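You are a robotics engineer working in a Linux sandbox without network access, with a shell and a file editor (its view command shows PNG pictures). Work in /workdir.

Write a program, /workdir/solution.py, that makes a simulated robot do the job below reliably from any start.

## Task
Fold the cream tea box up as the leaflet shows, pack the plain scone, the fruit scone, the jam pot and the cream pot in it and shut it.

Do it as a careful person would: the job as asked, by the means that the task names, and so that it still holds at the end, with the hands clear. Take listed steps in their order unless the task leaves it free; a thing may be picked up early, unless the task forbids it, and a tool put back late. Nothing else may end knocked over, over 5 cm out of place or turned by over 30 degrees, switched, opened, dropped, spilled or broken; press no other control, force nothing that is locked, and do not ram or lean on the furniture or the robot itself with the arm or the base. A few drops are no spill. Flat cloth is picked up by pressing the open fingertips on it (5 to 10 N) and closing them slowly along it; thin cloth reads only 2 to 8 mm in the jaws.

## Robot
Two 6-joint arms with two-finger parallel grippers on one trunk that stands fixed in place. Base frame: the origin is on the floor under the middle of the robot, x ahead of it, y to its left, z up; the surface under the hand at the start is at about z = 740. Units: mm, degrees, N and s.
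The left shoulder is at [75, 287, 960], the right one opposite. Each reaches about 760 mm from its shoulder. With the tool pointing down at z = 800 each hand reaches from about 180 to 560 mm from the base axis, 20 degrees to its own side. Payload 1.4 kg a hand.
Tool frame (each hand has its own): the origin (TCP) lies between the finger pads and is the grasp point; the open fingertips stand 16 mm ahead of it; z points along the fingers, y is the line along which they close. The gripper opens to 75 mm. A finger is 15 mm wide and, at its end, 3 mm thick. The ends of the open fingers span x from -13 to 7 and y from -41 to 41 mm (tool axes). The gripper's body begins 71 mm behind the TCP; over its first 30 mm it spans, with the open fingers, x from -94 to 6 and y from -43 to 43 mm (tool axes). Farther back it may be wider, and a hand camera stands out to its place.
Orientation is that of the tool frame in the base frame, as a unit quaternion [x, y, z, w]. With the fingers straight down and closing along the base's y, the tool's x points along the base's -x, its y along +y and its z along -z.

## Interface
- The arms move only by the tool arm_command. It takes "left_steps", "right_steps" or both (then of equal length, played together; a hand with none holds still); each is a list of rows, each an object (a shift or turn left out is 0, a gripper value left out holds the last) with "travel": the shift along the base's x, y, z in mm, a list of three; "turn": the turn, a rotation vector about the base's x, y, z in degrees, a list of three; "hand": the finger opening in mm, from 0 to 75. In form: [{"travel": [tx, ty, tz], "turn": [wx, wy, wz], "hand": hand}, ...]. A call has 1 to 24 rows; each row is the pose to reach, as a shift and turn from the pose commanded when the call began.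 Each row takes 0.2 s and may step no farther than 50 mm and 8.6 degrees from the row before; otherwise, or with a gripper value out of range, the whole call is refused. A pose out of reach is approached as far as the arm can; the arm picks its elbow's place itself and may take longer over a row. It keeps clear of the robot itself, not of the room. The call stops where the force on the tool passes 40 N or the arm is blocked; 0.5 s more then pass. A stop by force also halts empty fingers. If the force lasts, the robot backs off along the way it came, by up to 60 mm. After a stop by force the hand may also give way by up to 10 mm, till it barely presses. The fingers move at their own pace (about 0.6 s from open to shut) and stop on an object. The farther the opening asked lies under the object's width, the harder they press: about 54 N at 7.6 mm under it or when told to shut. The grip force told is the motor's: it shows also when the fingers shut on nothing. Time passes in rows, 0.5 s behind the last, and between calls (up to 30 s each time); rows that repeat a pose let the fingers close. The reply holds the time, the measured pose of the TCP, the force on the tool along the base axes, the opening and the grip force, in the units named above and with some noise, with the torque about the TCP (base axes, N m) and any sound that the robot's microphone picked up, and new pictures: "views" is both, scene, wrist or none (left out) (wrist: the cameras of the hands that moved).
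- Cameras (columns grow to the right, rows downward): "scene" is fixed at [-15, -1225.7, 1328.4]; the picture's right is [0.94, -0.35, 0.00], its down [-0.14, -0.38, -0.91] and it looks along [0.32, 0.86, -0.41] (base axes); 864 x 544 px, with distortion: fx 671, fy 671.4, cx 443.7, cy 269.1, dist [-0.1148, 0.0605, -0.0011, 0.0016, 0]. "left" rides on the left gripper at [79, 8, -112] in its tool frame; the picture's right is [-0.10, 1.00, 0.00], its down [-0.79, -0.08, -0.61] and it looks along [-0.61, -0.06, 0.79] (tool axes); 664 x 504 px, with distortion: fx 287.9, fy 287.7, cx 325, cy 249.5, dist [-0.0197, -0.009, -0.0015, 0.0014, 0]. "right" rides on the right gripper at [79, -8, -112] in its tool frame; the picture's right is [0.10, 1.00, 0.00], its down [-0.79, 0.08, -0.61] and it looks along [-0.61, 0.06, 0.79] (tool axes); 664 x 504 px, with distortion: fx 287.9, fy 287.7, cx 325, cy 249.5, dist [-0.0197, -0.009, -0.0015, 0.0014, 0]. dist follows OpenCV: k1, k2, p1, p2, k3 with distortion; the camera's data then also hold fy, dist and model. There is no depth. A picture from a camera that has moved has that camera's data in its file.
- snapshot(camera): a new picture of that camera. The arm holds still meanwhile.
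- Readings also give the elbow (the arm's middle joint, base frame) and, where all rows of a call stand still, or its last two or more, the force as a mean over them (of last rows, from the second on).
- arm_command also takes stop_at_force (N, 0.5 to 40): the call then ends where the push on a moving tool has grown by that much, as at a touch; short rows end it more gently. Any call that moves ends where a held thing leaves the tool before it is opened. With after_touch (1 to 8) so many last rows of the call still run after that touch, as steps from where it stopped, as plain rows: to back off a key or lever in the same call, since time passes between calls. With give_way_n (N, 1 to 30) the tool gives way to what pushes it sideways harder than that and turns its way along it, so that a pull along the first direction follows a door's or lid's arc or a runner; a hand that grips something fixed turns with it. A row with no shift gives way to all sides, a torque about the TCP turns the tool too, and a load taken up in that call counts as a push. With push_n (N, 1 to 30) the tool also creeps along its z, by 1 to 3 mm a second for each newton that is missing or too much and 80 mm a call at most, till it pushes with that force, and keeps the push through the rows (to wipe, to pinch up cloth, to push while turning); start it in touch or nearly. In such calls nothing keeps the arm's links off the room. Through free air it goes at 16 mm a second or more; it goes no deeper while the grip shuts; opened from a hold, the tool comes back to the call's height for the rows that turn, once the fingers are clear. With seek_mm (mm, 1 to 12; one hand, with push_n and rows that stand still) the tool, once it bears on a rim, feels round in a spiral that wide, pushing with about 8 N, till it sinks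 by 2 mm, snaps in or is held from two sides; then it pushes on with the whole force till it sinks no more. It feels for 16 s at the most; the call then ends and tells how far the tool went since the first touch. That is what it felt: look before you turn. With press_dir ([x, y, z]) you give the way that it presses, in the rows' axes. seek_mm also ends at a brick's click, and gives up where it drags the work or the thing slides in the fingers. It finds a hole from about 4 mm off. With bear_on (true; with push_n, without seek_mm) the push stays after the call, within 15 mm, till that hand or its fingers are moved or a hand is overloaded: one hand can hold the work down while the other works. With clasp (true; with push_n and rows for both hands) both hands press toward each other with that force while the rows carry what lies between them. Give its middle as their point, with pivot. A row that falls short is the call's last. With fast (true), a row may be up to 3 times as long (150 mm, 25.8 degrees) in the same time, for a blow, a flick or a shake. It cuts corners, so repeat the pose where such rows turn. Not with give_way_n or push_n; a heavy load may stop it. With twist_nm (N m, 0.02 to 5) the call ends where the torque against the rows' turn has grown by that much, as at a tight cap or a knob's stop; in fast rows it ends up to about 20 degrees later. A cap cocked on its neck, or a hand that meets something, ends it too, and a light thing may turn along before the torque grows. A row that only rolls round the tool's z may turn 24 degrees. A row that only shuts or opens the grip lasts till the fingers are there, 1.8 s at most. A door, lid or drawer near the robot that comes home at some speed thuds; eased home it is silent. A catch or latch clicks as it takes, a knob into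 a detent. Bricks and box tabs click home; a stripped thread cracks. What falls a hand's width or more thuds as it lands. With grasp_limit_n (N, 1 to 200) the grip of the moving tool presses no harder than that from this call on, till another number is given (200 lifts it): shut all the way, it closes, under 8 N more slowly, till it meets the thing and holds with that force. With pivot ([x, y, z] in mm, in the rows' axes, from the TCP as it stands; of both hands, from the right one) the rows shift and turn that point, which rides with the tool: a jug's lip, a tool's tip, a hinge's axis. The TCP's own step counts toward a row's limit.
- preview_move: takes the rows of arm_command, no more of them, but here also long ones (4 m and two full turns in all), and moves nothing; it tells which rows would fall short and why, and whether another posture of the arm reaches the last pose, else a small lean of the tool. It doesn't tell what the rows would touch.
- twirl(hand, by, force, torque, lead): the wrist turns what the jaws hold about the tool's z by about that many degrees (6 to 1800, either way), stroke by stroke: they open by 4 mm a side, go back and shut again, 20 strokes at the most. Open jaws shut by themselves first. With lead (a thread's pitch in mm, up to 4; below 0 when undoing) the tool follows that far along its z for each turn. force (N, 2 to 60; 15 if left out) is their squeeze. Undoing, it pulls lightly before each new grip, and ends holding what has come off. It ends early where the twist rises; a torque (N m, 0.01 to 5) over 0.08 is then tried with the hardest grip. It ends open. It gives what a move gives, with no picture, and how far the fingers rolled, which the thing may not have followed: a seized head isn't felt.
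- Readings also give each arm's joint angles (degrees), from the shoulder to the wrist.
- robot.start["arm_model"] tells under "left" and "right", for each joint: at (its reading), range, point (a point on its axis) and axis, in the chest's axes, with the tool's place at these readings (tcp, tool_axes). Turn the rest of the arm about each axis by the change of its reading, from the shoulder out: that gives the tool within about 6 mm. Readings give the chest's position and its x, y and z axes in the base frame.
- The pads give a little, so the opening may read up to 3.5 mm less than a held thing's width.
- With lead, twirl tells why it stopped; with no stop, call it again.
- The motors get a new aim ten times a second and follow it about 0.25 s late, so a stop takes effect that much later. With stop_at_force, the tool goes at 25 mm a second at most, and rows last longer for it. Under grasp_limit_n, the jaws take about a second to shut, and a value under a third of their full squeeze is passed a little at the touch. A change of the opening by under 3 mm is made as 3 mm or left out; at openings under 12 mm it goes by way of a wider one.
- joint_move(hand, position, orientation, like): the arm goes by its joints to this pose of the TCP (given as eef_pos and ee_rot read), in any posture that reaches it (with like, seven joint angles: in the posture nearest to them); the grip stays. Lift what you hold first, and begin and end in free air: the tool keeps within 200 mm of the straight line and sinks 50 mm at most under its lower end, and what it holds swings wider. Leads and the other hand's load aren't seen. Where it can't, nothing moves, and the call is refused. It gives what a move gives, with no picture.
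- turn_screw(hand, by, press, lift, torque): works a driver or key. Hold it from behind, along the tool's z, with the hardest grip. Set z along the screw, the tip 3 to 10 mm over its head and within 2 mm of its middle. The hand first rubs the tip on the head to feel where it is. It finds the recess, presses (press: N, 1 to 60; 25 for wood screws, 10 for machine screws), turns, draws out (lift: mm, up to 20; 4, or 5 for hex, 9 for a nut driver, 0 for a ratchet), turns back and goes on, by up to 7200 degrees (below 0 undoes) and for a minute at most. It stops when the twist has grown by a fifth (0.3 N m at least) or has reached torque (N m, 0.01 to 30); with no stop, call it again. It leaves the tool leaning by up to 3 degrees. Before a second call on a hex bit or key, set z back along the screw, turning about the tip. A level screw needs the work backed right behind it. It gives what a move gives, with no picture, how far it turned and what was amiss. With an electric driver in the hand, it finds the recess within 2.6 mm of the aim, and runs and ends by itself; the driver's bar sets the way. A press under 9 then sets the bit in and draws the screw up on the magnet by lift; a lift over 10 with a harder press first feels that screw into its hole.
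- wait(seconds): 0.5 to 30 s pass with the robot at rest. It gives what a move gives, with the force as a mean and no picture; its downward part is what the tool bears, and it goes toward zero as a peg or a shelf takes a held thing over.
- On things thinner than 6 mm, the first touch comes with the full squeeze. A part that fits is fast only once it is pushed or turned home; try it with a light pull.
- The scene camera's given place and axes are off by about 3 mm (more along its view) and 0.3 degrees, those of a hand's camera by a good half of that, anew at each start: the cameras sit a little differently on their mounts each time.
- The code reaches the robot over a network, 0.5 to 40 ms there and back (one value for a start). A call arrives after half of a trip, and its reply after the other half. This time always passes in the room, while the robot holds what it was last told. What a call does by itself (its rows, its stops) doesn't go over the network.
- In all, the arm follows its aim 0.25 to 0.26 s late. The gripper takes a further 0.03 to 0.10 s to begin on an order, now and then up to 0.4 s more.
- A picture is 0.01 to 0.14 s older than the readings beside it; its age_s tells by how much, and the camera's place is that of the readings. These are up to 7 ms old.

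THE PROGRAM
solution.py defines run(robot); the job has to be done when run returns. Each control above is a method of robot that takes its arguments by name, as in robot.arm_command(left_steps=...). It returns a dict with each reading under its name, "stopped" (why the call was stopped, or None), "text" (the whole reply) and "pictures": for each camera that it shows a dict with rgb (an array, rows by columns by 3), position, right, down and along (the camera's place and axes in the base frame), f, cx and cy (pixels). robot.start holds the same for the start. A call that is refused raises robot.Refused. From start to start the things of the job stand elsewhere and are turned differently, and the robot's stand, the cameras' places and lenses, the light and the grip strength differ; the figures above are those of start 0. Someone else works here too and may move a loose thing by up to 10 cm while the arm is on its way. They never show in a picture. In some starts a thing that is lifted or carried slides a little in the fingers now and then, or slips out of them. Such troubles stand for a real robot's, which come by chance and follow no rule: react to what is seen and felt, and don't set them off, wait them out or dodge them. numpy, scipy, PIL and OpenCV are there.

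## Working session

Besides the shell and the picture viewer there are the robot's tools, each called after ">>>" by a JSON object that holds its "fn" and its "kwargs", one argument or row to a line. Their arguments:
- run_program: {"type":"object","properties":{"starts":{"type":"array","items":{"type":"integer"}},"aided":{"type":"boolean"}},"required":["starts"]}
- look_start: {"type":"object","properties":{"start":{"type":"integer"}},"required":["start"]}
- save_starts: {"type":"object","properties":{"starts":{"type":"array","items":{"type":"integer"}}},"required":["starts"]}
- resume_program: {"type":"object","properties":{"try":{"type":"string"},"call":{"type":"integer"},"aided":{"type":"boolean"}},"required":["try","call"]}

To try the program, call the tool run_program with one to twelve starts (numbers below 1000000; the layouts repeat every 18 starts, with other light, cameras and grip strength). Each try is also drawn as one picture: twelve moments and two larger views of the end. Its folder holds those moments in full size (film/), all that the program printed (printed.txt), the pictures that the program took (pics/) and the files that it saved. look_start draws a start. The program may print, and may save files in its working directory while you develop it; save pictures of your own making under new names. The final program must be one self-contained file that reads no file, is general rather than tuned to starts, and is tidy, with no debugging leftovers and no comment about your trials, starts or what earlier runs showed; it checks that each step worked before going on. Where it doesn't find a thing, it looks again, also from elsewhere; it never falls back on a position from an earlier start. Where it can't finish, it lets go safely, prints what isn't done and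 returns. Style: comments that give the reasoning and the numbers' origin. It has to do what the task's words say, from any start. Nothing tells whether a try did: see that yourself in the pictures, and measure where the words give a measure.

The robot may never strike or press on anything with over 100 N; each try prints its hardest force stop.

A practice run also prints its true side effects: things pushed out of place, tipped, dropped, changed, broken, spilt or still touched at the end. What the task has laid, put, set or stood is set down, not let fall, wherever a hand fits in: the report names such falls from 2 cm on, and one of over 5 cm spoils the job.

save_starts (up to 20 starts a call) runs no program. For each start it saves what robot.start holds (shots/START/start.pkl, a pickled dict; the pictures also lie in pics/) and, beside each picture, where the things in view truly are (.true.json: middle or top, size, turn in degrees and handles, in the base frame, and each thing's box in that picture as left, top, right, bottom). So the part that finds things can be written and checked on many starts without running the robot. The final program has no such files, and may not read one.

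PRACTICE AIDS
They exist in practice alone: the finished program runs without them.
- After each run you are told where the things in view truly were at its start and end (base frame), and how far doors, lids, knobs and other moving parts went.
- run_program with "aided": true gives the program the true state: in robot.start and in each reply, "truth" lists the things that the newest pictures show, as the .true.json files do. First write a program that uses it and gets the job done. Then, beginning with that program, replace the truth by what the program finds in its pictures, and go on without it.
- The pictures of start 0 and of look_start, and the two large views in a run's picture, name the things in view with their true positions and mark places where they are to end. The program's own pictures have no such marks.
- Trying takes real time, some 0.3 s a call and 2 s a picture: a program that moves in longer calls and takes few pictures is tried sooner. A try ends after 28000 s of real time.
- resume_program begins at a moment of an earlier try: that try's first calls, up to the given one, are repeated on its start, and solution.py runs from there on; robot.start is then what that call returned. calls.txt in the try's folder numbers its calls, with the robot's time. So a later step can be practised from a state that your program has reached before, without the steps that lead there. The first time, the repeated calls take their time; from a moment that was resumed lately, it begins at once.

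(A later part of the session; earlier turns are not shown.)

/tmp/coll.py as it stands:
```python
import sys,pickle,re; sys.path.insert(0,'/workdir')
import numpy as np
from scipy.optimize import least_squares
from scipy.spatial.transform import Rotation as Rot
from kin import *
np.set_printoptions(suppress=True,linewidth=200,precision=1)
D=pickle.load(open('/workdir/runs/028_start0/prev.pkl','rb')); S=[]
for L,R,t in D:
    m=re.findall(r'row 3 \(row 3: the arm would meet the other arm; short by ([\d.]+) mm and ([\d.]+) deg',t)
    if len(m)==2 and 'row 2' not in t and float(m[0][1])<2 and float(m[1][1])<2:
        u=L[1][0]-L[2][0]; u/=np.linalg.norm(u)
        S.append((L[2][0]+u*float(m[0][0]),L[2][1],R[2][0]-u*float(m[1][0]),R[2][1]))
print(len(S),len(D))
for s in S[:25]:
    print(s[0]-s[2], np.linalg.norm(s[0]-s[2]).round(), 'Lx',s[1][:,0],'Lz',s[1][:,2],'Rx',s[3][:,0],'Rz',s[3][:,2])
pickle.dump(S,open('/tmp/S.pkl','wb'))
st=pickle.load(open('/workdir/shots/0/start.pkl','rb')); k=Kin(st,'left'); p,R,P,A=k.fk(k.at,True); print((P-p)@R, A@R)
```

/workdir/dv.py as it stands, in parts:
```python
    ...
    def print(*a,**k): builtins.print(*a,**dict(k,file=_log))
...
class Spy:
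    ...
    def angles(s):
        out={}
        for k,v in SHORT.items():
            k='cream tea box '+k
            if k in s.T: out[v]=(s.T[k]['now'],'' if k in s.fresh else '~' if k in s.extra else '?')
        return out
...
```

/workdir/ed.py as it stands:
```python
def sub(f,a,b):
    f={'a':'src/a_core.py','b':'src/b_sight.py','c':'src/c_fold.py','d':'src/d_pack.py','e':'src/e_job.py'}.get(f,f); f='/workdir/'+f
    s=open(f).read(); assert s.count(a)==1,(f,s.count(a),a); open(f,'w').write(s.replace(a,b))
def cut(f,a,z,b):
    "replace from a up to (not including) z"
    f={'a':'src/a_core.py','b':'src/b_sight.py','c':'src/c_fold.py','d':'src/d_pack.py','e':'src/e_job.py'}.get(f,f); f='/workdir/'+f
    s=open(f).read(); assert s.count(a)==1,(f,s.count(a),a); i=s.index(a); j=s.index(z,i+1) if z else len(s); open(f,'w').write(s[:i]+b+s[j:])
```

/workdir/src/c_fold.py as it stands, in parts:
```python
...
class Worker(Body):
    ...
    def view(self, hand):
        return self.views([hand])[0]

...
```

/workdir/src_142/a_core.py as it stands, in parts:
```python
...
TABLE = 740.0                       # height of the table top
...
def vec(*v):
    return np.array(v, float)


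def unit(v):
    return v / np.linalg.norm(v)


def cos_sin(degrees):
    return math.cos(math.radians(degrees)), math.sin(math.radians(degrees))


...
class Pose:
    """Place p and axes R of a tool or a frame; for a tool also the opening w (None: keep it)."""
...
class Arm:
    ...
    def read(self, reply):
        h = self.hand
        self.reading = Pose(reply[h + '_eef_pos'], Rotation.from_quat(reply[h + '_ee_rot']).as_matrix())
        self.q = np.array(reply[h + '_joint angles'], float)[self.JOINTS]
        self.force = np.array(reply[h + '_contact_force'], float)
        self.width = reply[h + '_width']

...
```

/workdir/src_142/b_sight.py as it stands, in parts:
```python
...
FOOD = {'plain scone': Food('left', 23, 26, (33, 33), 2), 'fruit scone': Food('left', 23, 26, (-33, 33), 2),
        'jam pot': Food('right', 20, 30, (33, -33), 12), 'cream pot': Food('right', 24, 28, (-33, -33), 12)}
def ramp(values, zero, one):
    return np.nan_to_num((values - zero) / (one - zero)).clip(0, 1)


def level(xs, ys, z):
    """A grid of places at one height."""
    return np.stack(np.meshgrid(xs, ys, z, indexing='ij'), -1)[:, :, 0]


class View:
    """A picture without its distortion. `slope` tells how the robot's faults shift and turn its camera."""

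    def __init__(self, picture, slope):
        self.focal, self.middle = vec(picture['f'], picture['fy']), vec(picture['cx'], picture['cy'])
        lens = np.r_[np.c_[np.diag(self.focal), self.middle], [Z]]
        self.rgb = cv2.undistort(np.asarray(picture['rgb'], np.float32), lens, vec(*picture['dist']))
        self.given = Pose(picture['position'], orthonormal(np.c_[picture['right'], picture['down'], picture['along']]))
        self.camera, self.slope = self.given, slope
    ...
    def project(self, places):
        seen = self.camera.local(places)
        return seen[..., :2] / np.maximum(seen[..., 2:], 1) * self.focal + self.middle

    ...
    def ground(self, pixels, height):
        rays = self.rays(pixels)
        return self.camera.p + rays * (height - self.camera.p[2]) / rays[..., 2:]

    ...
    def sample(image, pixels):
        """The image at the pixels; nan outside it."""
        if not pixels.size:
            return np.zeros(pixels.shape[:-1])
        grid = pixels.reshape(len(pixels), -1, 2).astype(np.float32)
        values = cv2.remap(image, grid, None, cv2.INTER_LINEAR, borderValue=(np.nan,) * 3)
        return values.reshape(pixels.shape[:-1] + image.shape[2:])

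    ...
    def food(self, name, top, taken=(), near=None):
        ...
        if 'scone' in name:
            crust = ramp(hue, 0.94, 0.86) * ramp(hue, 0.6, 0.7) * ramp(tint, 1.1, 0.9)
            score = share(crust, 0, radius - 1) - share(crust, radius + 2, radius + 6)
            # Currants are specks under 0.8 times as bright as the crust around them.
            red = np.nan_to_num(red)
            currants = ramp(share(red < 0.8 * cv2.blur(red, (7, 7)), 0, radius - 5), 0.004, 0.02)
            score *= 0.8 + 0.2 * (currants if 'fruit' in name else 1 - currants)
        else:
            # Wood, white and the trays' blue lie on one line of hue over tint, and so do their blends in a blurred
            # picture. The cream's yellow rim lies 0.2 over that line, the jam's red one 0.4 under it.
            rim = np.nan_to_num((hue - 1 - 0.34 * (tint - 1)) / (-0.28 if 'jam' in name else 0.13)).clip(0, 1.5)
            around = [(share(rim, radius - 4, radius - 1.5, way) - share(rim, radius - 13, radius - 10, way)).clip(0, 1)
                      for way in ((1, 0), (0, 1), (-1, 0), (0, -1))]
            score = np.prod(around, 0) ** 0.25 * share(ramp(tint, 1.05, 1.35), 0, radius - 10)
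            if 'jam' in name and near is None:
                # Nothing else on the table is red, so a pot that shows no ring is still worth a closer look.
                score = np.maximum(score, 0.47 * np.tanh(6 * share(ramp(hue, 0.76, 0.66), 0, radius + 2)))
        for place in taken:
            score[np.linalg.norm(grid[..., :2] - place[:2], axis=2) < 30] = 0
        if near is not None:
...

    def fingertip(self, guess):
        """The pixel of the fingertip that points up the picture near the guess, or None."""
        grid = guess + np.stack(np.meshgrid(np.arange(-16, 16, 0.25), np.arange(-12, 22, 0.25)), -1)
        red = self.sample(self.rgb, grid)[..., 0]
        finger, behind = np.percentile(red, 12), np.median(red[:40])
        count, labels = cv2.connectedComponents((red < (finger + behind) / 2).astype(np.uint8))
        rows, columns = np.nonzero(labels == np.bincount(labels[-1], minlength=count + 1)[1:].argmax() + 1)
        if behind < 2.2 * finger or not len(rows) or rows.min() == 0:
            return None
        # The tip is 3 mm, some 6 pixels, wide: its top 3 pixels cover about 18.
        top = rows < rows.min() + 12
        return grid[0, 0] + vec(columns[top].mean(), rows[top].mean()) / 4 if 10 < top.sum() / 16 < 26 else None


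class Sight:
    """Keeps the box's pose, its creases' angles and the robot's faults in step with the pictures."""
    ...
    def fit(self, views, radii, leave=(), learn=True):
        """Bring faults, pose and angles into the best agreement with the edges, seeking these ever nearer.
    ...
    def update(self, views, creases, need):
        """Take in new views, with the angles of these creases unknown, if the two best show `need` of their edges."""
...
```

```bash
cd /workdir; for r in runs/1[2-4][0-9]_start*; do [ -f $r/log.txt ] || continue; n=$(grep -c "took" $r/log.txt); [ $n -gt 0 ] || continue; grep -E "^pack the .*(left the tool|not in the hand|slid to)" $r/log.txt | sed "s|^|$(basename $r) |" | cut -c1-120; done; echo; for r in runs/1[2-4][0-9]_start*; do [ -f $r/log.txt ] && grep -c "took" $r/log.txt; done | awk '{s+=$1; if($1>0)n++} END{print s" takes in "n" runs"}'; grep -h "slid " runs/1[2-4][0-9]_start*/log.txt | cut -c1-80 | head -40
```

```text
142_start292 pack the cream pot: stopped in row 6 (right hand): the held thing left the tool; the commanded pose is now 
144_start300 pack the jam pot: stopped in row 6 (right hand): the held thing left the tool; the commanded pose is now th
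144_start302 pack the plain scone: stopped in row 15 (left hand): the held thing left the tool; the commanded pose is no
144_start307 pack the jam pot: stopped in row 7 (right hand): the held thing left the tool; the commanded pose is now th
144_start308 pack the jam pot: stopped in row 5 (right hand): the held thing left the tool; the commanded pose is now th
144_start308 pack the jam pot: stopped in row 5 (right hand): the held thing left the tool; the commanded pose is now th
144_start308 pack the cream pot: stopped in row 7 (right hand): the held thing left the tool; the commanded pose is now 

163 takes in 40 runs
407    slid 0 true 21 w 38.3 38.9
414    slid 0 true 23 w 37.8 38.9
417    slid 0 true 22 w 37.8 38.9
528    slid 0 true 12 w 40.0 40.2
535    slid 0 true 12 w 40.0 40.2
538    slid 0 true 6 w 40.0 40.2
614    slid 12 true -2 w 40.8 42.5
624    slid 0 true -6 w 43.0 42.5
458    slid 0 true 6 w 46.9 46.9
461    slid 0 true 6 w 46.9 46.9
353    slid 15 true 17 w 40.1 44.6
437    slid 5 true 6 w 38.8 38.9
412    slid 5 true 4 w 38.9 38.9
442    slid 9 true 11 w 38.7 38.9
445    slid 8 true 11 w 38.7 38.9
436    slid 11 true 6 w 29.5 29.5
443    slid 13 true 10 w 29.5 29.5
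446    slid 11 true 10 w 29.5 29.5
356    slid 7 true 2 w 43.7 43.7
359    slid 7 true 2 w 43.7 43.7
333    slid 4 true -1 w 44.6 44.6
460    slid 0 true 6 w 38.6 38.6
```

```bash
cd /workdir; grep -v "preview_move" runs/144_start308/log.txt | awk '/^541 /{f=1} f' | cut -c1-150 | grep -v "^   !" | head -70; echo; grep -B6 -A12 "pack the jam pot" runs/144_start300/log.txt | cut -c1-150;  grep -B4 -A6 "pack the cream pot" runs/142_start292/log.txt | cut -c1-150
```

```text
541 892s    inspect  [73 89 93] box[372.5  72.7] -3.3 err[ 4.8 -4.7] -0.5
541 892s RAISE_WALL
541 892s HAUL [373.  45.] 30
raise the back wall: no way for the arms
559 904s    inspect  [72 87 94] box[372.7  72.7] -3.4 err[ 5.1 -4.7] -0.5 FL=53/56?
559 904s RAISE_WALL
559 904s HAUL [373.  45.] 30
raise the back wall: no way for the arms
570 920s    inspect  [86 95] box[372.8  71.3] -3.5 err[ 5.3 -6. ] -0.6 FL=56/56
570 920s RAISE_WALL
570 920s HAUL [373.  45.] 30
574 928s    approach  [70 95] box[372.4  72. ] -3.4 err[ 4.8 -5.3] -0.5 BW=22/21~ LID=1/2
584 940s    inspect  [90 95] box[372.5  47.4] -4.6 err[ 5.7 -4.8] -0.6
590 946s    approach  [82 54] box[372.2  47.2] -4.6 err[ 5.4 -5. ] -0.6 RW=86/90? LW=93/90?
      held BW=91 LID=18 F [ 0.   2.4 21.7] [-1.7 -1.9 -0.2]
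602 976s    inspect  [93 95] box[372.6  46.6] -4.7 err[ 5.9 -5.6] -0.6 BW=44/43 LID=6/7 RW=90/90
607 987s  see cream [ 539. -381.  745.] 1.00 err[-5.7 -7.7] z745  
607 987s CARRY cream pot 0
611 990s  see cream [ 538. -380.  745.] 0.98 err[-7.5 -6.5] z745  
613 991s  see cream [ 537. -380.  745.] 0.97 err[-8.2 -6.2] z745  
616    took cream 47.0
617    bear z 79 w 47.0 [ 9.  6. -3.] tilt 0 
619    bear z 81 w 47.0 [ 6.  5. -7.] tilt 0 
620    bear z 249 w 36.8 [  -1.   64. -230.] tilt 168 
621    bear z 83 w 0.0 [-189.  195.  -69.] tilt 180 
pack the cream pot: stopped in row 7 (right hand): the held thing left the tool; the commanded pose is now the measured one
626 1014s    inspect  [92 94] box[373.4  46.4] -4.7 err[ 6.7 -5.7] -0.7 LW=91/90
631 1024s  see cream None 0.12   TILT180
634 1026s  see cream None 0.13   TILT180
637 1028s  see cream None 0.13  stale TILT180
640 1031s  see cream None 0.07   TILT180
645 1036s  see cream None 0.04   TILT180
648 1038s  see cream None 0.07   TILT180
651 1040s  see cream None 0.14   TILT180
654 1043s  see cream None 0.09   TILT180
pack the cream pot: the cream pot is not to be seen
658 1045s    inspect  [93 94] box[373.2  46.4] -4.6 err[ 6.5 -5.7] -0.6
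663 1055s  see cream None 0.12   TILT180
666 1057s  see cream None 0.11   TILT180
669 1059s  see cream None 0.11  stale TILT180
672 1062s  see cream None 0.08   TILT180
677 1067s  see cream None 0.04   TILT180
680 1068s  see cream None 0.07   TILT180
683 1071s  see cream None 0.13   TILT180
686 1073s  see cream None 0.11   TILT180
pack the cream pot: the cream pot is not to be seen
690 1076s    inspect  [93 94] box[373.3  46.7] -4.7 err[ 6.6 -5.5] -0.7
695 1086s  see cream None 0.12   TILT180
698 1087s  see cream None 0.16   TILT180
701 1090s  see cream None 0.07  stale TILT180
704 1092s  see cream None 0.08   TILT180
709 1097s  see cream None 0.05   TILT180
712 1099s  see cream None 0.06   TILT180
715 1101s  see cream None 0.12   TILT180
718 1104s  see cream None 0.10   TILT180
pack the cream pot: the cream pot is not to be seen
722 1106s    inspect  [93 94] box[373.3  47.1] -4.7 err[ 6.6 -5. ] -0.6
727 1116s  see cream None 0.12   TILT180
730 1117s  see cream None 0.14   TILT180
733 1120s  see cream None 0.11  stale TILT180
736 1122s  see cream None 0.07   TILT180
741 1127s  see cream None 0.06   TILT180
744 1129s  see cream None 0.05   TILT180
747 1131s  see cream None 0.15   TILT180
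750 1134s  see cream None 0.10   TILT180
pack the cream pot: the cream pot is not to be seen
754 1136s    inspect  [93 94] box[373.7  46.5] -4.7 err[ 7.  -5.6] -0.7
759 1146s  see cream None 0.09   TILT180
762 1148s  see cream None 0.12   TILT180
765 1150s  see cream None 0.13  stale TILT180

398 716s  see jam p [ 448. -466.  745.] 0.89 err[-8.7 -1.7] z745  
400 717s  see jam p [ 448. -465.  745.] 0.90 err[-8.9 -0.6] z745  
403    took jam p 38.9
   ! 404 arm_command ['stopped in row 6 (right hand): the held thing left the tool; the commanded pose is now the measured one']
404    bear z 81 w 30.6 [ 23.  20. -56.] tilt 87 
405    bear z 82 w 13.7 [ 21.  20. -57.] tilt 87 
pack the jam pot: stopped in row 6 (right hand): the held thing left the tool; the commanded pose is now the measured one
410 732s    inspect  [90 88] box[397.8  38.1] -4.8 err[ 0.7 -4.1] -0.2 LID=5/6 LW=94/91
415 742s  see jam p [ 459. -440.  745.] 0.47 err[-10.3   4.6] z736  TILT87
418 744s  see jam p [ 458. -440.  745.] 0.47 err[-11.9   4.7] z736  TILT87
421 746s  see jam p None 0.42   TILT87
424 749s  see jam p None 0.11   TILT87
424 749s CARRY jam pot 1
429 753s  see jam p [ 461. -442.  745.] 0.47 err[-8.7  3. ] z736  TILT87
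431 755s  see jam p [ 460. -442.  745.] 0.47 err[-9.   3.1] z736  TILT87
434    took jam p 29.5
435    bear z 80 w 29.5 [11. -2. -0.] tilt 90 
436    slid 11 true 6 w 29.5 29.5
437    bear z 92 w 29.5 [11.  2. -2.] tilt 90 
   ! 469 arm_command ['stopped in row 6 (right hand): the held thing left the tool; the commanded pose is now the measured one']
469    bear z 81 w 36.6 [  7.  -2. -62.] tilt 0 
470    bear z 83 w 24.6 [  8.  -1. -64.] tilt 0 
471    bear z 56 w 2.4 [  9.  -1. -37.] tilt 0 
pack the cream pot: stopped in row 6 (right hand): the held thing left the tool; the commanded pose is now the measured one
476 828s    inspect  [95 94] box[390.4  42.2] -5.3 err[-1.4 -1.8] -0.3 LW=92/91
481 839s  see cream [ 566. -429.  745.] 0.94 err[-11.1  -1.4] z745  
481 839s CARRY cream pot 1
486 843s  see cream [ 564. -429.  745.] 1.00 err[-12.5  -1.7] z745  
488 845s  see cream [ 562. -430.  745.] 0.96 err[-14.5  -2.1] z745  
491    took cream 46.8
```

```bash
cd /workdir; python3 - <<'EOF'
import pickle,numpy as np
np.set_printoptions(suppress=True,precision=1,linewidth=200)
def load(r):
    o=open(r+'/moves.pkl','rb'); L=[]
    while True:
        try: L.append(pickle.load(o))
        except EOFError: return L
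for r,a,b in (('144_start308',424,430),('144_start308',484,494),('144_start307',396,400),('144_start302',394,398)):
    print(r)
    for e in load('runs/'+r):
        if a<=e['n']<=b:
            for h in e['path']:
                print(' ',e['n'],e['who'][:2],h,'from',e['now'][h][0],'->',[p[0] for p in e['path'][h]],'z-axis',e['path'][h][-1][1][:,2].round(2),'F',e['end'][h][1],'w',e['w'][h])
EOF
ls runs/144_start308/film; ls runs/144_start308/pics | grep png | sed -n '150,200p' | tr '\n' ' '
```

```text
144_start308
  424 ['carry:171', 'stow:172'] right from [ 557.4 -287.3  772.6] -> [array([ 557. , -287.3,  829.9])] z-axis [ 0.5  0.  -0.9] F [-0.3 -1.3 -1.1] w 38.9
  426 ['carry:175', 'stow:172'] right from [ 557.  -287.3  829.9] -> [array([ 557. , -287.3,  831.1]), array([ 360.3, -270.2,  827.9])] z-axis [ 0.4  0.  -0.9] F [ 2.7 -0.3 -1.4] w 38.9
  427 ['carry:177', 'stow:172'] right from [ 360.3 -270.2  827.9] -> [array([ 359.8, -270.3,  973.1])] z-axis [ 0.4  0.  -0.9] F [-0.3 -0.1 -1. ] w 38.9
  428 ['put_back:194', 'carry:184'] right from [ 360.6 -270.8  941.8] -> [array([ 359.8, -270.3,  971.9]), array([ 360.3, -270.2,  826.7]), array([ 557. , -287.3,  829.9])] z-axis [ 0.5  0.  -0.9] F [-4.5  0.3 -0.3] w 24.6
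144_start308
  484 ['carry:171', 'stow:172'] right from [ 421.  -249.5  764.6] -> [array([ 421.1, -249.4,  827.3])] z-axis [ 0.4  0.1 -0.9] F [-0.6  1.1 -1.1] w 38.6
  486 ['carry:175', 'stow:172'] right from [ 421.1 -249.4  827.3] -> [array([ 421.1, -249.4,  827.5]), array([ 361.7, -267.8,  826.9])] z-axis [ 0.4  0.  -0.9] F [ 2.   1.  -1.4] w 38.6
  487 ['carry:177', 'stow:172'] right from [ 361.7 -267.8  826.9] -> [array([ 360.9, -267.9,  983.1])] z-axis [ 0.4  0.  -0.9] F [-0.9 -0.2 -2.1] w 38.6
  488 ['carry:177', 'stow:172'] right from [ 360.9 -267.9  983.1] -> [array([ 373. , -108.6,  983.2])] z-axis [ 0.4  0.1 -0.9] F [-2.8 -1.7 -2.9] w 38.6
  489 ['carry:177', 'stow:172'] right from [ 373.  -108.6  983.2] -> [array([417.1,  15. , 829.1])] z-axis [ 0.4  0.1 -0.9] F [-4.3 -2.8 -0.1] w 38.6
  493 ['carry:181', 'stow:172'] right from [417.1  15.  829.1] -> [array([417.2,  14.9, 828.9]), array([404.4,  91.2, 829.9])] z-axis [ 0.4  0.1 -0.9] F [ 0.2  1.3 -1.7] w 38.6
  494 ['set_down:156', 'carry:182'] right from [404.4  91.2 829.9] -> [array([404.6,  91.5, 800.5])] z-axis [ 0.4  0.1 -0.9] F [-0.7 -0.1  0.8] w 38.6
144_start307
  396 ['carry:171', 'stow:172'] right from [ 511.6 -418.4  767.4] -> [array([ 511.3, -418.4,  824.7])] z-axis [ 0.4 -0.1 -0.9] F [ 0.6  0.4 -1.5] w 38.8
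  398 ['carry:175', 'stow:172'] right from [ 511.3 -418.4  824.7] -> [array([ 511.3, -418.4,  826.6]), array([ 359.4, -273.5,  824.3])] z-axis [ 0.4  0.  -0.9] F [ 0.2 -0.2 -0.4] w 38.8
  399 ['put_back:194', 'carry:184'] right from [ 402.2 -314.3  824.4] -> [array([ 359.4, -273.5,  822.3]), array([ 511.3, -418.4,  824.7])] z-axis [ 0.4 -0.1 -0.9] F [-3.8  1.2  0.2] w 20.4
144_start302
  394 ['carry:171', 'stow:172'] left from [332.3 443.5 766.5] -> [array([333.3, 444. , 824.1])] z-axis [ 0.2  0.1 -1. ] F [-0.1 -0.2 -1.3] w 44.5
  396 ['carry:175', 'stow:172'] left from [333.3 444.  824.1] -> [array([333.3, 444. , 824.1]), array([423.7,  79.8, 824.7])] z-axis [ 0.1 -0.1 -1. ] F [-3.5  1.2 -0.4] w 44.5
  397 ['put_back:194', 'carry:184'] left from [422.8  79.2 823.7] -> [array([423.7,  79.8, 824.7]), array([333.3, 444. , 824.1])] z-axis [ 0.2  0.1 -1. ] F [ 0.6  0.6 -0.7] w 26.9
00_0s.png
01_55s.png
02_114s.png
03_197s.png
04_312s.png
05_478s.png
06_782s.png
07_893s.png
08_1059s.png
09_1304s.png
10_1605s.png
11_1791s.png
1369_left.png 1372_left.png 1375_left.png 1376_right.png 1382_right.png 1385_right.png 1388_right.png 1391_right.png 1396_left.png 1399_left.png 1402_left.png 1405_left.png 1408_left.png 1409_right.png 1414_right.png 1417_right.png 141_left.png 1420_right.png 1423_right.png 1428_left.png 142_right.png 1431_left.png 1434_left.png 1437_left.png 1440_left.png 1441_right.png 1446_right.png 1449_right.png 1452_right.png 1455_right.png 1460_left.png 1463_left.png 1466_left.png 1469_left.png 146_left.png 1472_left.png 1473_right.png 147_right.png 1480_left.png 1481_right.png 1482_left.png 1486_scene.png 157_left.png 158_right.png 161_left.png 162_right.png 180_left.png 181_right.png 185_left.png 186_right.png 202_left.png 
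```

```bash
cd /workdir; cat > lk.py <<'EOF'
# python3 lk.py out cols run:n ... : sheet of the pictures in look_n.pkl
import sys,pickle,cv2,numpy as np
ims=[]
for a in sys.argv[3:]:
    r,n=a.split(':'); e=pickle.load(open(f'runs/{r}/look_{int(n):04d}.pkl','rb'))
    for c,p in e['pics'].items():
        im=cv2.imdecode(p['rgb'],1)[:,:,::-1].copy(); im=cv2.resize(im,(664,504))[:330]; cv2.putText(im,a+c,(3,14),0,.5,(0,255,0)); ims.append(im)
c=int(sys.argv[2]); ims+=[ims[0]*0]*(-len(ims)%c)
cv2.imwrite(sys.argv[1],np.vstack([np.hstack(ims[i:i+c]) for i in range(0,len(ims),c)]))
EOF
python3 lk.py /tmp/s.png 3 144_start307:410 144_start307:416 144_start300:415 144_start300:429 144_start300:431 144_start308:439 144_start308:453 144_start308:455 144_start308:631 144_start308:637 144_start308:611 144_start308:613
```

```text
(no output)
```

View /tmp/s.png

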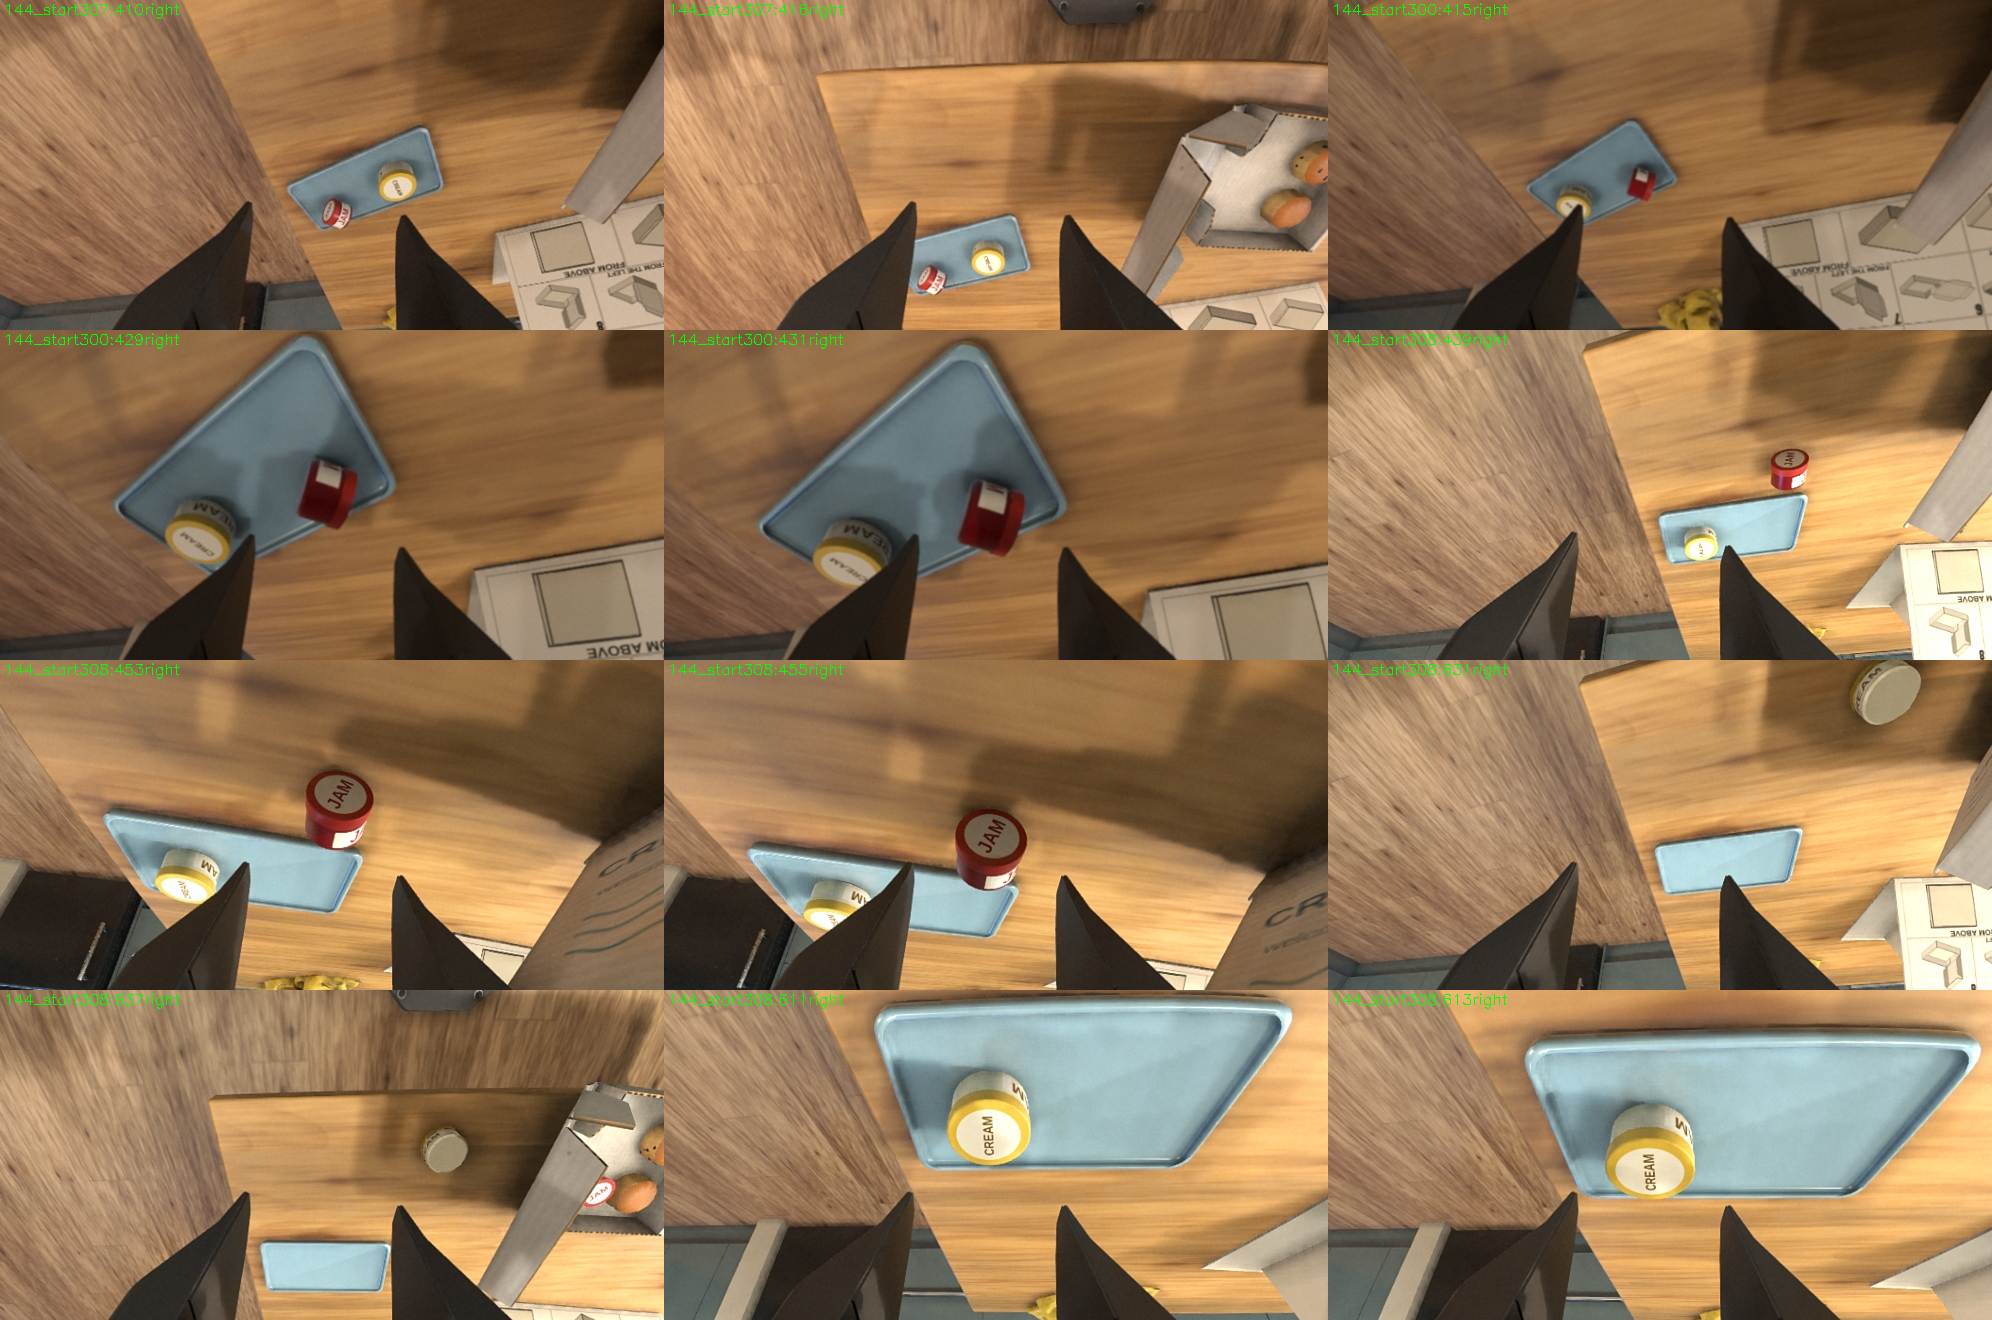

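```bash
cd /workdir; cp -r src src_144
cat > pv.py <<'EOF'
import pickle,glob,sys,numpy as np
for f in sorted(glob.glob('/workdir/src/*.py')): exec(open(f).read())
np.set_printoptions(suppress=True,precision=2,linewidth=200)
def load(r,n):
    e=pickle.load(open(f'/workdir/runs/{r}/look_{int(n):04d}.pkl','rb'))
    arms={h:Arm(e['start'],h) for h in HANDS}
    for a in arms.values(): a.read(e['reply'])
    g=Sight(arms); g.faults[:]=e['faults']; g.levers=e['levers']; g.box=g.kept=Pose(*e['box']); g.angles.update(e['angles'])
    V={c:g.view(c,dict(p,rgb=cv2.imdecode(p['rgb'],1))) for c,p in e['pics'].items()}
    return e,g,V
def truth(e,name): return Pose(*e['gauge']).at(e['T'][name]['centre'])
EOF
python3 - <<'EOF'
exec(open('/workdir/pv.py').read())
rows=[]
for r,n,name in (('144_start300',431,'jam pot'),('144_start308',455,'jam pot'),('144_start307',410,'jam pot'),('144_start308',631,'cream pot'),('144_start308',613,'cream pot'),('144_start308',421,'jam pot'),('144_start300',431,'cream pot')):
    e,g,V=load(r,n); v=V['right']; print(e['T'][name])
    c=v.project(truth(e,name)); grid=c+np.stack(np.meshgrid(np.arange(-70,70,.5),np.arange(-70,70,.5)),-1)
    S=lambda im:np.nan_to_num(v.sample(im.astype(np.float32),grid))
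    hue,tint=S(v.hue),S(v.tint)
    f=np.dstack([ramp(hue,.76,.66),((hue-1-.34*(tint-1))/.13).clip(0,1),ramp(tint,1.1,1.35)*ramp(tint,2.4,2.1)*(1-S(v.dark))])*255
    rows.append(np.vstack([S(v.rgb),f]))
cv2.imwrite('/tmp/s.png',np.hstack(rows)[:,:,::-1])
EOF
sed -n 1,30p coll.py
```

```text
{'name': 'jam pot', 'centre': [449.0, -450.0, 765.0], 'size': [40.0, 40.0, 30.0], 'yaw': 152.0, 'tilt': 87, 'foot_top_z': [736.0, 793.0]}
{'name': 'jam pot', 'centre': [459.0, -265.0, 760.0], 'size': [40.0, 40.0, 30.0], 'yaw': 100.0, 'tilt': 87, 'foot_top_z': [733.0, 786.0]}
{'name': 'jam pot', 'centre': [531.0, -423.0, 765.0], 'size': [40.0, 40.0, 30.0], 'yaw': 139.0, 'tilt': 87, 'foot_top_z': [736.0, 794.0]}
{'name': 'cream pot', 'centre': [362.0, -187.0, 754.0], 'size': [48.0, 48.0, 28.0], 'yaw': 173.0, 'tilt': 180, 'foot_top_z': [740.0, 768.0]}
{'name': 'cream pot', 'centre': [557.0, -378.0, 759.0], 'size': [48.0, 48.0, 28.0], 'yaw': 178.0, 'tilt': 0, 'foot_top_z': [745.0, 773.0]}
{'name': 'jam pot', 'centre': [560.0, -288.0, 760.0], 'size': [40.0, 40.0, 30.0], 'yaw': 178.0, 'tilt': 0, 'foot_top_z': [745.0, 775.0]}
{'name': 'cream pot', 'centre': [466.0, -554.0, 759.0], 'size': [48.0, 48.0, 28.0], 'yaw': -161.0, 'tilt': 0, 'foot_top_z': [745.0, 773.0]}
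import numpy as np,pickle
from kin import Kin
st=pickle.load(open('/workdir/shots/0/start.pkl','rb')); K={h:Kin(st,h) for h in('left','right')}
X=np.array([[0, 104, 12, -137, 12], [0, 88, -25, -127, 1], [0, 94, 35, -105, 10], [0, 77, -21, -86, 6], [0, 45, -10, -101, 5], [0, 49, -5, -139, 5], [0, 13, -1, -129, 3], [0, 24, -89, -94, 8], [0, -20, -12, -87, 5], [0, -6, 36, -86, -1], [0, -53, -58, -81, 8], [0, -58, -4, -82, 5], [0, -46, 55, -90, 5], [0, -98, -55, -87, 8], [0, -103, -10, -95, 9], [0, -94, 68, -76, 6], [0, 9, -43, 4, 7], [0, -8, 24, 5, 6], [0, 3, -37, -36, 8], [0, -4, 10, -22, 1], [0, -27, -37, -46, 7], [0, -30, 42, -52, 7], [0, -94, -44, -36, 9], [0, -81, 46, -49, 13], [1, -8, 26, 12, 11], [1, 3, -1, 21, 6], [1, -4, -5, 58, 4], [2, 61, 1, -9, 28], [2, 23, 5, -37, 23], [2, -14, 11, -57, 29], [2, 12, 28, -71, 24], [2, -2, -20, -104, 22], [3, 39, -7, 16, 30], [3, 64, -11, 11, 26], [3, 136, 23, 12, 35]],float); fi=X[:,0].astype(int)
def frames(h,p,R):
    q,_,_=K[h].ik(p,R); _,_,P,A=K[h].fk(q,True); m=1 if h=='left' else -1
    a=P[4]+A[4]*((P[5]-P[4])@A[4]); ax=A[4]*np.sign((P[4]-a)@A[4]); y=np.cross(R[:,2],ax); y/=np.linalg.norm(y)
    up=np.cross(ax,A[3]); up*=np.sign(up@(P[3]-a)); f=(P[2]-P[3])/np.linalg.norm(P[2]-P[3])
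    return [np.c_[R*[1,m,1],p],np.c_[ax,y*m,R[:,2],a],np.c_[ax,np.cross(ax,up)*m,-up,a],np.c_[f,np.cross(f,np.cross([0,0,1],f))/np.linalg.norm(np.cross([0,0,1],f)),np.cross([0,0,1],f)*m/np.linalg.norm(np.cross([0,0,1],f)),P[3]]]

W={'left':75,'right':75}
def balls(h,p,R):
    P=X[:,1:4].copy(); k=(fi==0)&(P[:,0]<30)&(np.abs(P[:,1])>20)
    P[k,1]=np.sign(P[k,1])*np.maximum(np.abs(P[k,1])-(75-W[h])/2,np.where(P[k,2]<-70,np.minimum(45,np.abs(P[k,1])),0))
    return np.einsum('nij,nj->ni',np.array(frames(h,p,R))[fi],np.c_[P,np.ones(len(X))])
def apart(L,R): a,b=balls('left',*L[:2]),balls('right',*R[:2]); return (np.linalg.norm(a[:,None]-b[None],axis=2)-X[:,4][:,None]-X[:,4]).min()
def trunk(h,p,R): c=balls(h,p,R); return (np.linalg.norm(np.maximum(np.c_[c[:,0]-140,c[:,2]-920,830-c[:,2]],0),axis=1)-X[:,4]).min()
def margin(h,p,R): q,e,m=K[h].ik(p,R); return m if e<1 else -e[ WARN:0@0.957] global loadsave.cpp:1063 imwrite_ Unsupported depth image for selected encoder is fallbacked to CV_8U.
```

View /tmp/s.png

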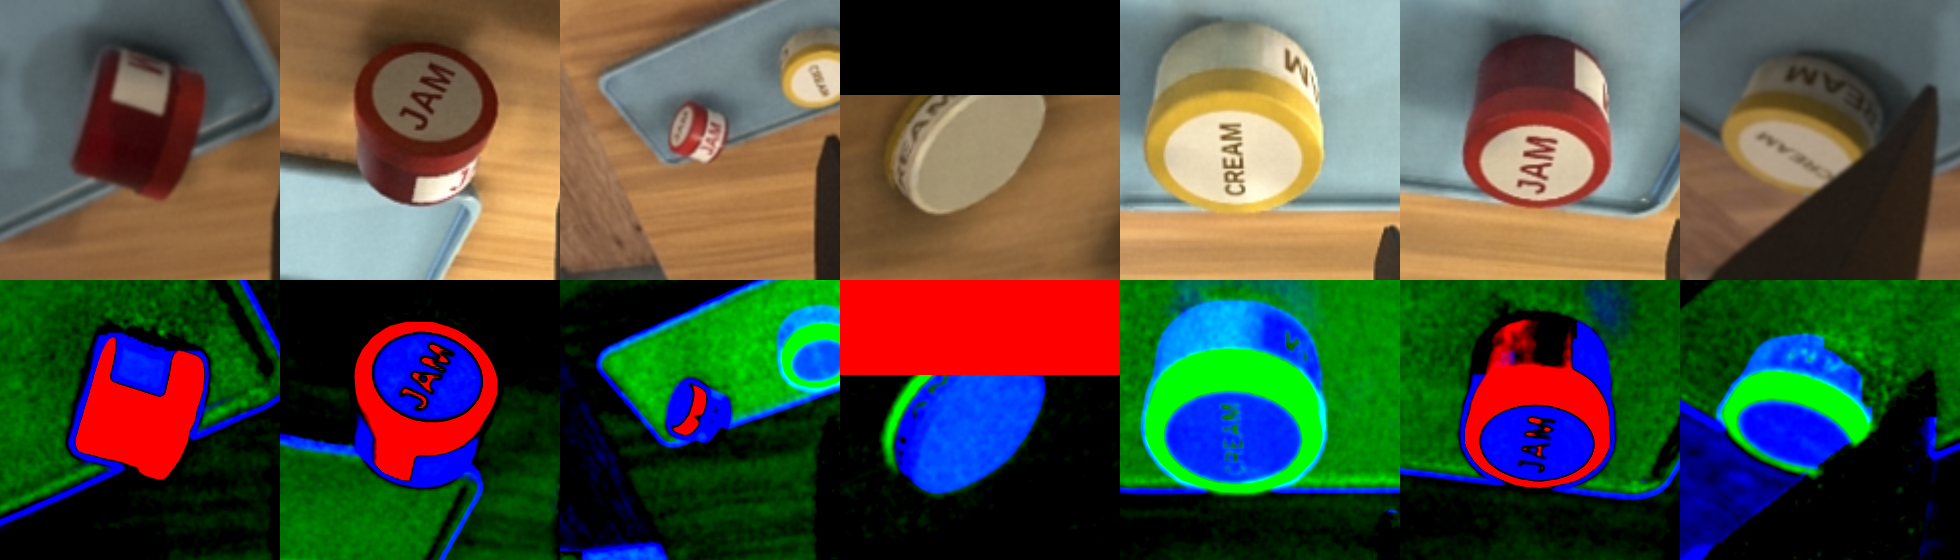

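```bash
cd /workdir; python3 - <<'EOF'
exec(open('ed.py').read())
sub('b','''            # Wood, white and the trays' blue lie on one line of hue over tint, and so do their blends in a blurred
            # picture. The cream's yellow rim lies 0.2 over that line, the jam's red one 0.4 under it.
            rim = np.nan_to_num((hue - 1 - 0.34 * (tint - 1)) / (-0.28 if 'jam' in name else 0.13)).clip(0, 1.5)
''','''            rim = lid_colour(name, hue, tint).clip(0, 1.5)
''')
sub('b','''class View:''','''def lid_colour(name, hue, tint):
    """1 or more on that pot's lid. Wood, white and the trays' blue lie on one line of hue over tint, and so do their
    blends in a blurred picture. The cream's yellow lies 0.2 over that line, the jam's red 0.4 under it."""
    return np.nan_to_num((hue - 1 - 0.34 * (tint - 1)) / (-0.28 if 'jam' in name else 0.13))


class View:''')
sub('b','''    def fingertip(self, guess):''','''    def sketch(self, name, middle, top, behind):
        """A pot whose lid faces `top`, as it shows on the level of its middle: shares of its lid's colour and of white,
        in cells of 1.5 mm."""
        radius, height = FOOD[name].radius, FOOD[name].height
        u = unit(np.cross(top, Z + 0.01 * X))
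        circle = np.array([c * u + s * np.cross(top, u) for c, s in map(cos_sin, range(0, 360, 15))])

        def rings(*rings):
            places = np.concatenate([middle + (height / 2 - down) * top + r * circle for down, r in rings])
            cells = (self.ground(self.project(places), middle[2]) - middle)[:, 1::-1] / 1.5 + 36
            return cv2.convexHull(np.rint(16 * cells).astype(np.int32))

        # The lid is 8 mm high and bears a white disc. A label covers a part of the jam pot's red side.
        parts = [(rings((8, radius - 1), (height, radius - 2.5)), (0.75, 0.25) if 'jam' in name else (0, 1)),
                 (rings((0, radius), (8, radius)), (1, 0))]
        faces_us = top @ (self.camera.p - middle) > height / 2
        sketch = np.full((73, 73, 2), behind, np.float32)
        for outline, colour in parts + [(rings((0, radius - 5)), (0.1, 0.9))] if faces_us else parts[::-1]:
            cv2.fillConvexPoly(sketch, outline, colour, shift=4)
        return cv2.GaussianBlur(sketch, (0, 0), 0.8)

    def pot(self, name, near=None):
        """Where the middle of a pot that may have fallen over shows best, the way its lid faces, and how well."""
        grid = level(np.arange(90, 850, 1.5), np.arange(-800, 800, 1.5), TABLE + 20)
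        hue, tint, dark = (self.sample(image.astype(np.float32), self.project(grid))
                           for image in (self.hue, self.tint, self.dark))
        lid = lid_colour(name, hue, tint).clip(0, 1) * ramp(tint, 2.2, 1.8)
        white = ramp(tint, 1.1, 1.35) * ramp(tint, 2.4, 2.1) * (dark == 0) * (1 - lid)
        colours = np.dstack([lid, white]).astype(np.float32)
        # Worth a try are spots of the lid's colour, and white ones as large as a pot.
        hint = 3 * cv2.blur(lid, (30, 30)) + cv2.blur(white, (20, 20)) - cv2.blur(white, (60, 60))
        hint[:52] = hint[-52:] = hint[:, :52] = hint[:, -52:] = -1
        if near is not None:
            hint[np.linalg.norm(grid[..., :2] - near[:2], axis=2) > 50] = -1
        fits = []
        for _ in range(4):
            i, k = np.unravel_index(hint.argmax(), hint.shape)
            hint[i - 25:i + 25, k - 25:k + 25] = -1
            patch = colours[i - 52:i + 53, k - 52:k + 53]
            behind = np.median(patch, (0, 1))
            tops = [Z, -Z] + [vec(*cos_sin(a), 0) for a in range(0, 360, 10)]
            sketches = np.array([self.sketch(name, grid[i, k], top, behind) for top in tops])
            mask = cv2.dilate(np.float32(np.abs(sketches - behind).max((0, 3)) > 0.1), np.ones((5, 5)))
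            misses = np.array([cv2.matchTemplate(patch, s, cv2.TM_SQDIFF, mask=mask) for s in sketches])
            best, di, dk = np.unravel_index(misses.argmin(), misses.shape)
            match = 1 - misses.min() / ((sketches[best] - behind) ** 2).sum()
            fits.append((grid[i + di - 16, k + dk - 16], tops[best], match))
        return max(fits, key=lambda fit: fit[2])

    def fingertip(self, guess):''')
EOF
cat > pe.py <<'EOF'
exec(open('/workdir/pv.py').read())
import time,re
from multiprocessing import Pool
cv2.setNumThreads(1)
def one(a):
    r,n,name=a
    e,g,V=load(r,n); v=list(V.values())[0]; t=time.time(); m,top,q=v.pot(name); T=e['T'][name]; c=truth(e,name)
    m=v.ground(v.project(m),c[2])
    return r,n,name,q,(m-c)[:2],top,T.get('tilt',0),time.time()-t,list(V)[0]
jobs=[]
for r in sys.argv[1:]:
  for d in sorted(glob.glob(f'runs/{r}*')):
    k=0
    for l in open(d+'/log.txt'):
        m=re.match(r'(\d+) \d+s  see (jam|cream)',l)
        if m and k<26: k+=1; jobs.append((d[5:],int(m[1]),m[2]+' pot'))
with Pool(8) as p: R=p.map(one,jobs)
ok=[x for x in R if x[6]<10 and x[5][2]==1 and np.linalg.norm(x[4])<20]
print(len(ok),'of',len(R),'upright & right; match pct',np.percentile([x[3] for x in ok],[0,5,25,50,95]),'time',np.mean([x[7] for x in R]))
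for x in R:
    if not any(x is y for y in ok): print(x[0],x[1],x[2],f'{x[3]:.2f}',np.round(x[4]),'top',x[5][2] or round(math.degrees(math.atan2(x[5][1],x[5][0]))),'tilt',x[6],x[8])
EOF
nproc; python3 pe.py 144_ 2>&1 | tail -80
```

```text
2
144_start298 462 cream pot 0.61 [ 41. 104.] top -60 tilt 0 left
144_start298 467 cream pot 0.49 [-31.  21.] top -40 tilt 0 left
144_start299 455 cream pot 0.60 [  3. 270.] top 50 tilt 0 right
144_start299 461 cream pot 0.71 [  82. -257.] top -130 tilt 0 right
144_start299 481 cream pot 0.63 [359. 279.] top -10 tilt 0 left
144_start300 415 jam pot 0.44 [-7. -1.] top 60 tilt 87 right
144_start300 418 jam pot 0.60 [-9. -1.] top 60 tilt 87 right
144_start300 421 jam pot 0.30 [ 4. 14.] top -120 tilt 87 right
144_start300 424 jam pot -0.07 [-170.  653.] top 180 tilt 87 right
144_start300 429 jam pot 0.60 [-6. -1.] top 60 tilt 87 right
144_start300 431 jam pot 0.60 [-6. -1.] top 60 tilt 87 right
144_start300 451 jam pot 0.36 [ 247. -656.] top -70 tilt 87 left
144_start300 480 cream pot 0.68 [  -4. -223.] top -90 tilt 0 left
144_start300 485 jam pot 0.79 [ 1. -3.] top 90 tilt 87 left
144_start301 428 cream pot 0.76 [ 284. -172.] top -20 tilt 0 right
144_start301 450 cream pot -0.15 [ 430. -388.] top -140 tilt 0 left
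144_start301 455 cream pot 0.59 [278. 588.] top 30 tilt 0 left
144_start302 484 cream pot 0.10 [346. 146.] top -80 tilt 0 right
144_start302 486 cream pot 0.13 [357. 148.] top -80 tilt 0 right
144_start302 506 cream pot 0.54 [-46.   8.] top -60 tilt 0 left
144_start302 511 cream pot 0.44 [-24.  23.] top -40 tilt 0 left
144_start303 402 jam pot 0.20 [ 12. -21.] top 130 tilt 0 left
144_start303 405 cream pot 0.39 [ 22. -13.] top 150 tilt 0 right
144_start303 431 cream pot 0.56 [ 263. -386.] top -1.0 tilt 0 left
144_start303 436 cream pot 0.33 [ 19. -21.] top 130 tilt 0 left
144_start304 460 cream pot 0.55 [238. 250.] top 0 tilt 0 right
144_start304 464 cream pot 0.82 [ 284. -154.] top -20 tilt 0 right
144_start304 466 cream pot 0.78 [ 241. -134.] top -20 tilt 0 right
144_start304 486 cream pot 0.57 [ 31. 111.] top -1.0 tilt 0 left
144_start304 491 cream pot 0.18 [ 14. -23.] top 120 tilt 0 left
144_start305 430 cream pot 0.79 [407. 350.] top 30 tilt 0 right
144_start305 452 cream pot 0.42 [ 38. 111.] top -100 tilt 0 left
144_start305 457 cream pot 0.47 [-25.  24.] top -40 tilt 0 left
144_start306 452 cream pot 0.47 [ 262. -465.] top 110 tilt 0 left
144_start306 457 cream pot 0.56 [343. 595.] top -1.0 tilt 0 left
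144_start307 410 jam pot 0.36 [-8.  0.] top -130 tilt 87 right
144_start307 413 jam pot 0.44 [-11.   1.] top -130 tilt 87 right
144_start307 416 jam pot 0.15 [-3.  1.] top -130 tilt 87 right
144_start307 419 jam pot 0.28 [-165.  518.] top 1.0 tilt 87 right
144_start307 424 jam pot 0.22 [-177.  576.] top 1.0 tilt 87 left
144_start307 427 jam pot 0.32 [-174. 1081.] top -30 tilt 87 left
144_start307 430 jam pot 0.31 [-304.  872.] top 180 tilt 87 left
144_start307 433 jam pot 0.07 [  61. -217.] top -160 tilt 87 left
144_start307 442 jam pot 0.40 [-8.  0.] top -130 tilt 87 right
144_start307 445 jam pot 0.49 [-9.  1.] top -130 tilt 87 right
144_start307 448 jam pot 0.21 [-3.  1.] top -130 tilt 87 right
144_start307 451 jam pot 0.28 [-163.  518.] top 1.0 tilt 87 right
144_start307 456 jam pot 0.22 [-179.  577.] top 1.0 tilt 87 left
144_start307 459 jam pot 0.31 [-174. 1078.] top 170 tilt 87 left
144_start307 462 jam pot 0.28 [-303.  873.] top 180 tilt 87 left
144_start307 465 jam pot 0.16 [-319.  533.] top 1.0 tilt 87 left
144_start307 474 jam pot 0.40 [-8.  0.] top -130 tilt 87 right
144_start307 477 jam pot 0.48 [-9.  1.] top -130 tilt 87 right
144_start307 480 jam pot 0.18 [-4.  1.] top -130 tilt 87 right
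144_start307 483 jam pot 0.27 [-164.  515.] top 1.0 tilt 87 right
144_start307 488 jam pot 0.21 [-177.  577.] top 1.0 tilt 87 left
144_start307 491 jam pot 0.17 [-176. 1083.] top -30 tilt 87 left
144_start307 494 jam pot 0.20 [-185. 1126.] top 1.0 tilt 87 left
144_start308 439 jam pot 0.66 [-5. -3.] top 180 tilt 87 right
144_start308 442 jam pot 0.61 [-7. -3.] top 180 tilt 87 right
144_start308 445 jam pot 0.53 [-5.  0.] top -60 tilt 87 right
144_start308 448 jam pot 0.68 [-1. -1.] top 180 tilt 87 right
144_start308 453 jam pot 0.65 [-4. -3.] top 180 tilt 87 right
144_start308 455 jam pot 0.66 [-5. -1.] top 180 tilt 87 right
144_start308 611 cream pot 0.77 [ 239. -120.] top -10 tilt 0 right
144_start308 613 cream pot 0.81 [182. -96.] top -10 tilt 0 right
144_start308 631 cream pot 0.71 [ 0. -8.] top -1.0 tilt 180 right
144_start308 634 cream pot -0.09 [138. 106.] top -50 tilt 180 right
144_start308 637 cream pot -0.00 [170. 273.] top -50 tilt 180 right
144_start308 640 cream pot 0.79 [ 6. -8.] top -1.0 tilt 180 right
144_start308 645 cream pot 0.48 [279. 523.] top 90 tilt 180 left
144_start308 648 cream pot 0.53 [336. 500.] top -1.0 tilt 180 left
144_start308 651 cream pot 0.18 [268. 561.] top -90 tilt 180 left
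144_start308 654 cream pot 0.66 [410. 212.] top -20 tilt 180 left
144_start308 663 cream pot -0.01 [140. 116.] top -60 tilt 180 right
144_start308 666 cream pot -0.05 [138. 106.] top -50 tilt 180 right
144_start349 464 cream pot -0.00 [ 335. -255.] top -120 tilt 0 right
144_start349 470 cream pot 0.23 [264.  35.] top 1.0 tilt 0 right
144_start349 490 cream pot 0.52 [ 49. 109.] top -100 tilt 0 left
144_start349 495 cream pot 0.43 [-24.  24.] top -40 tilt 0 left
```

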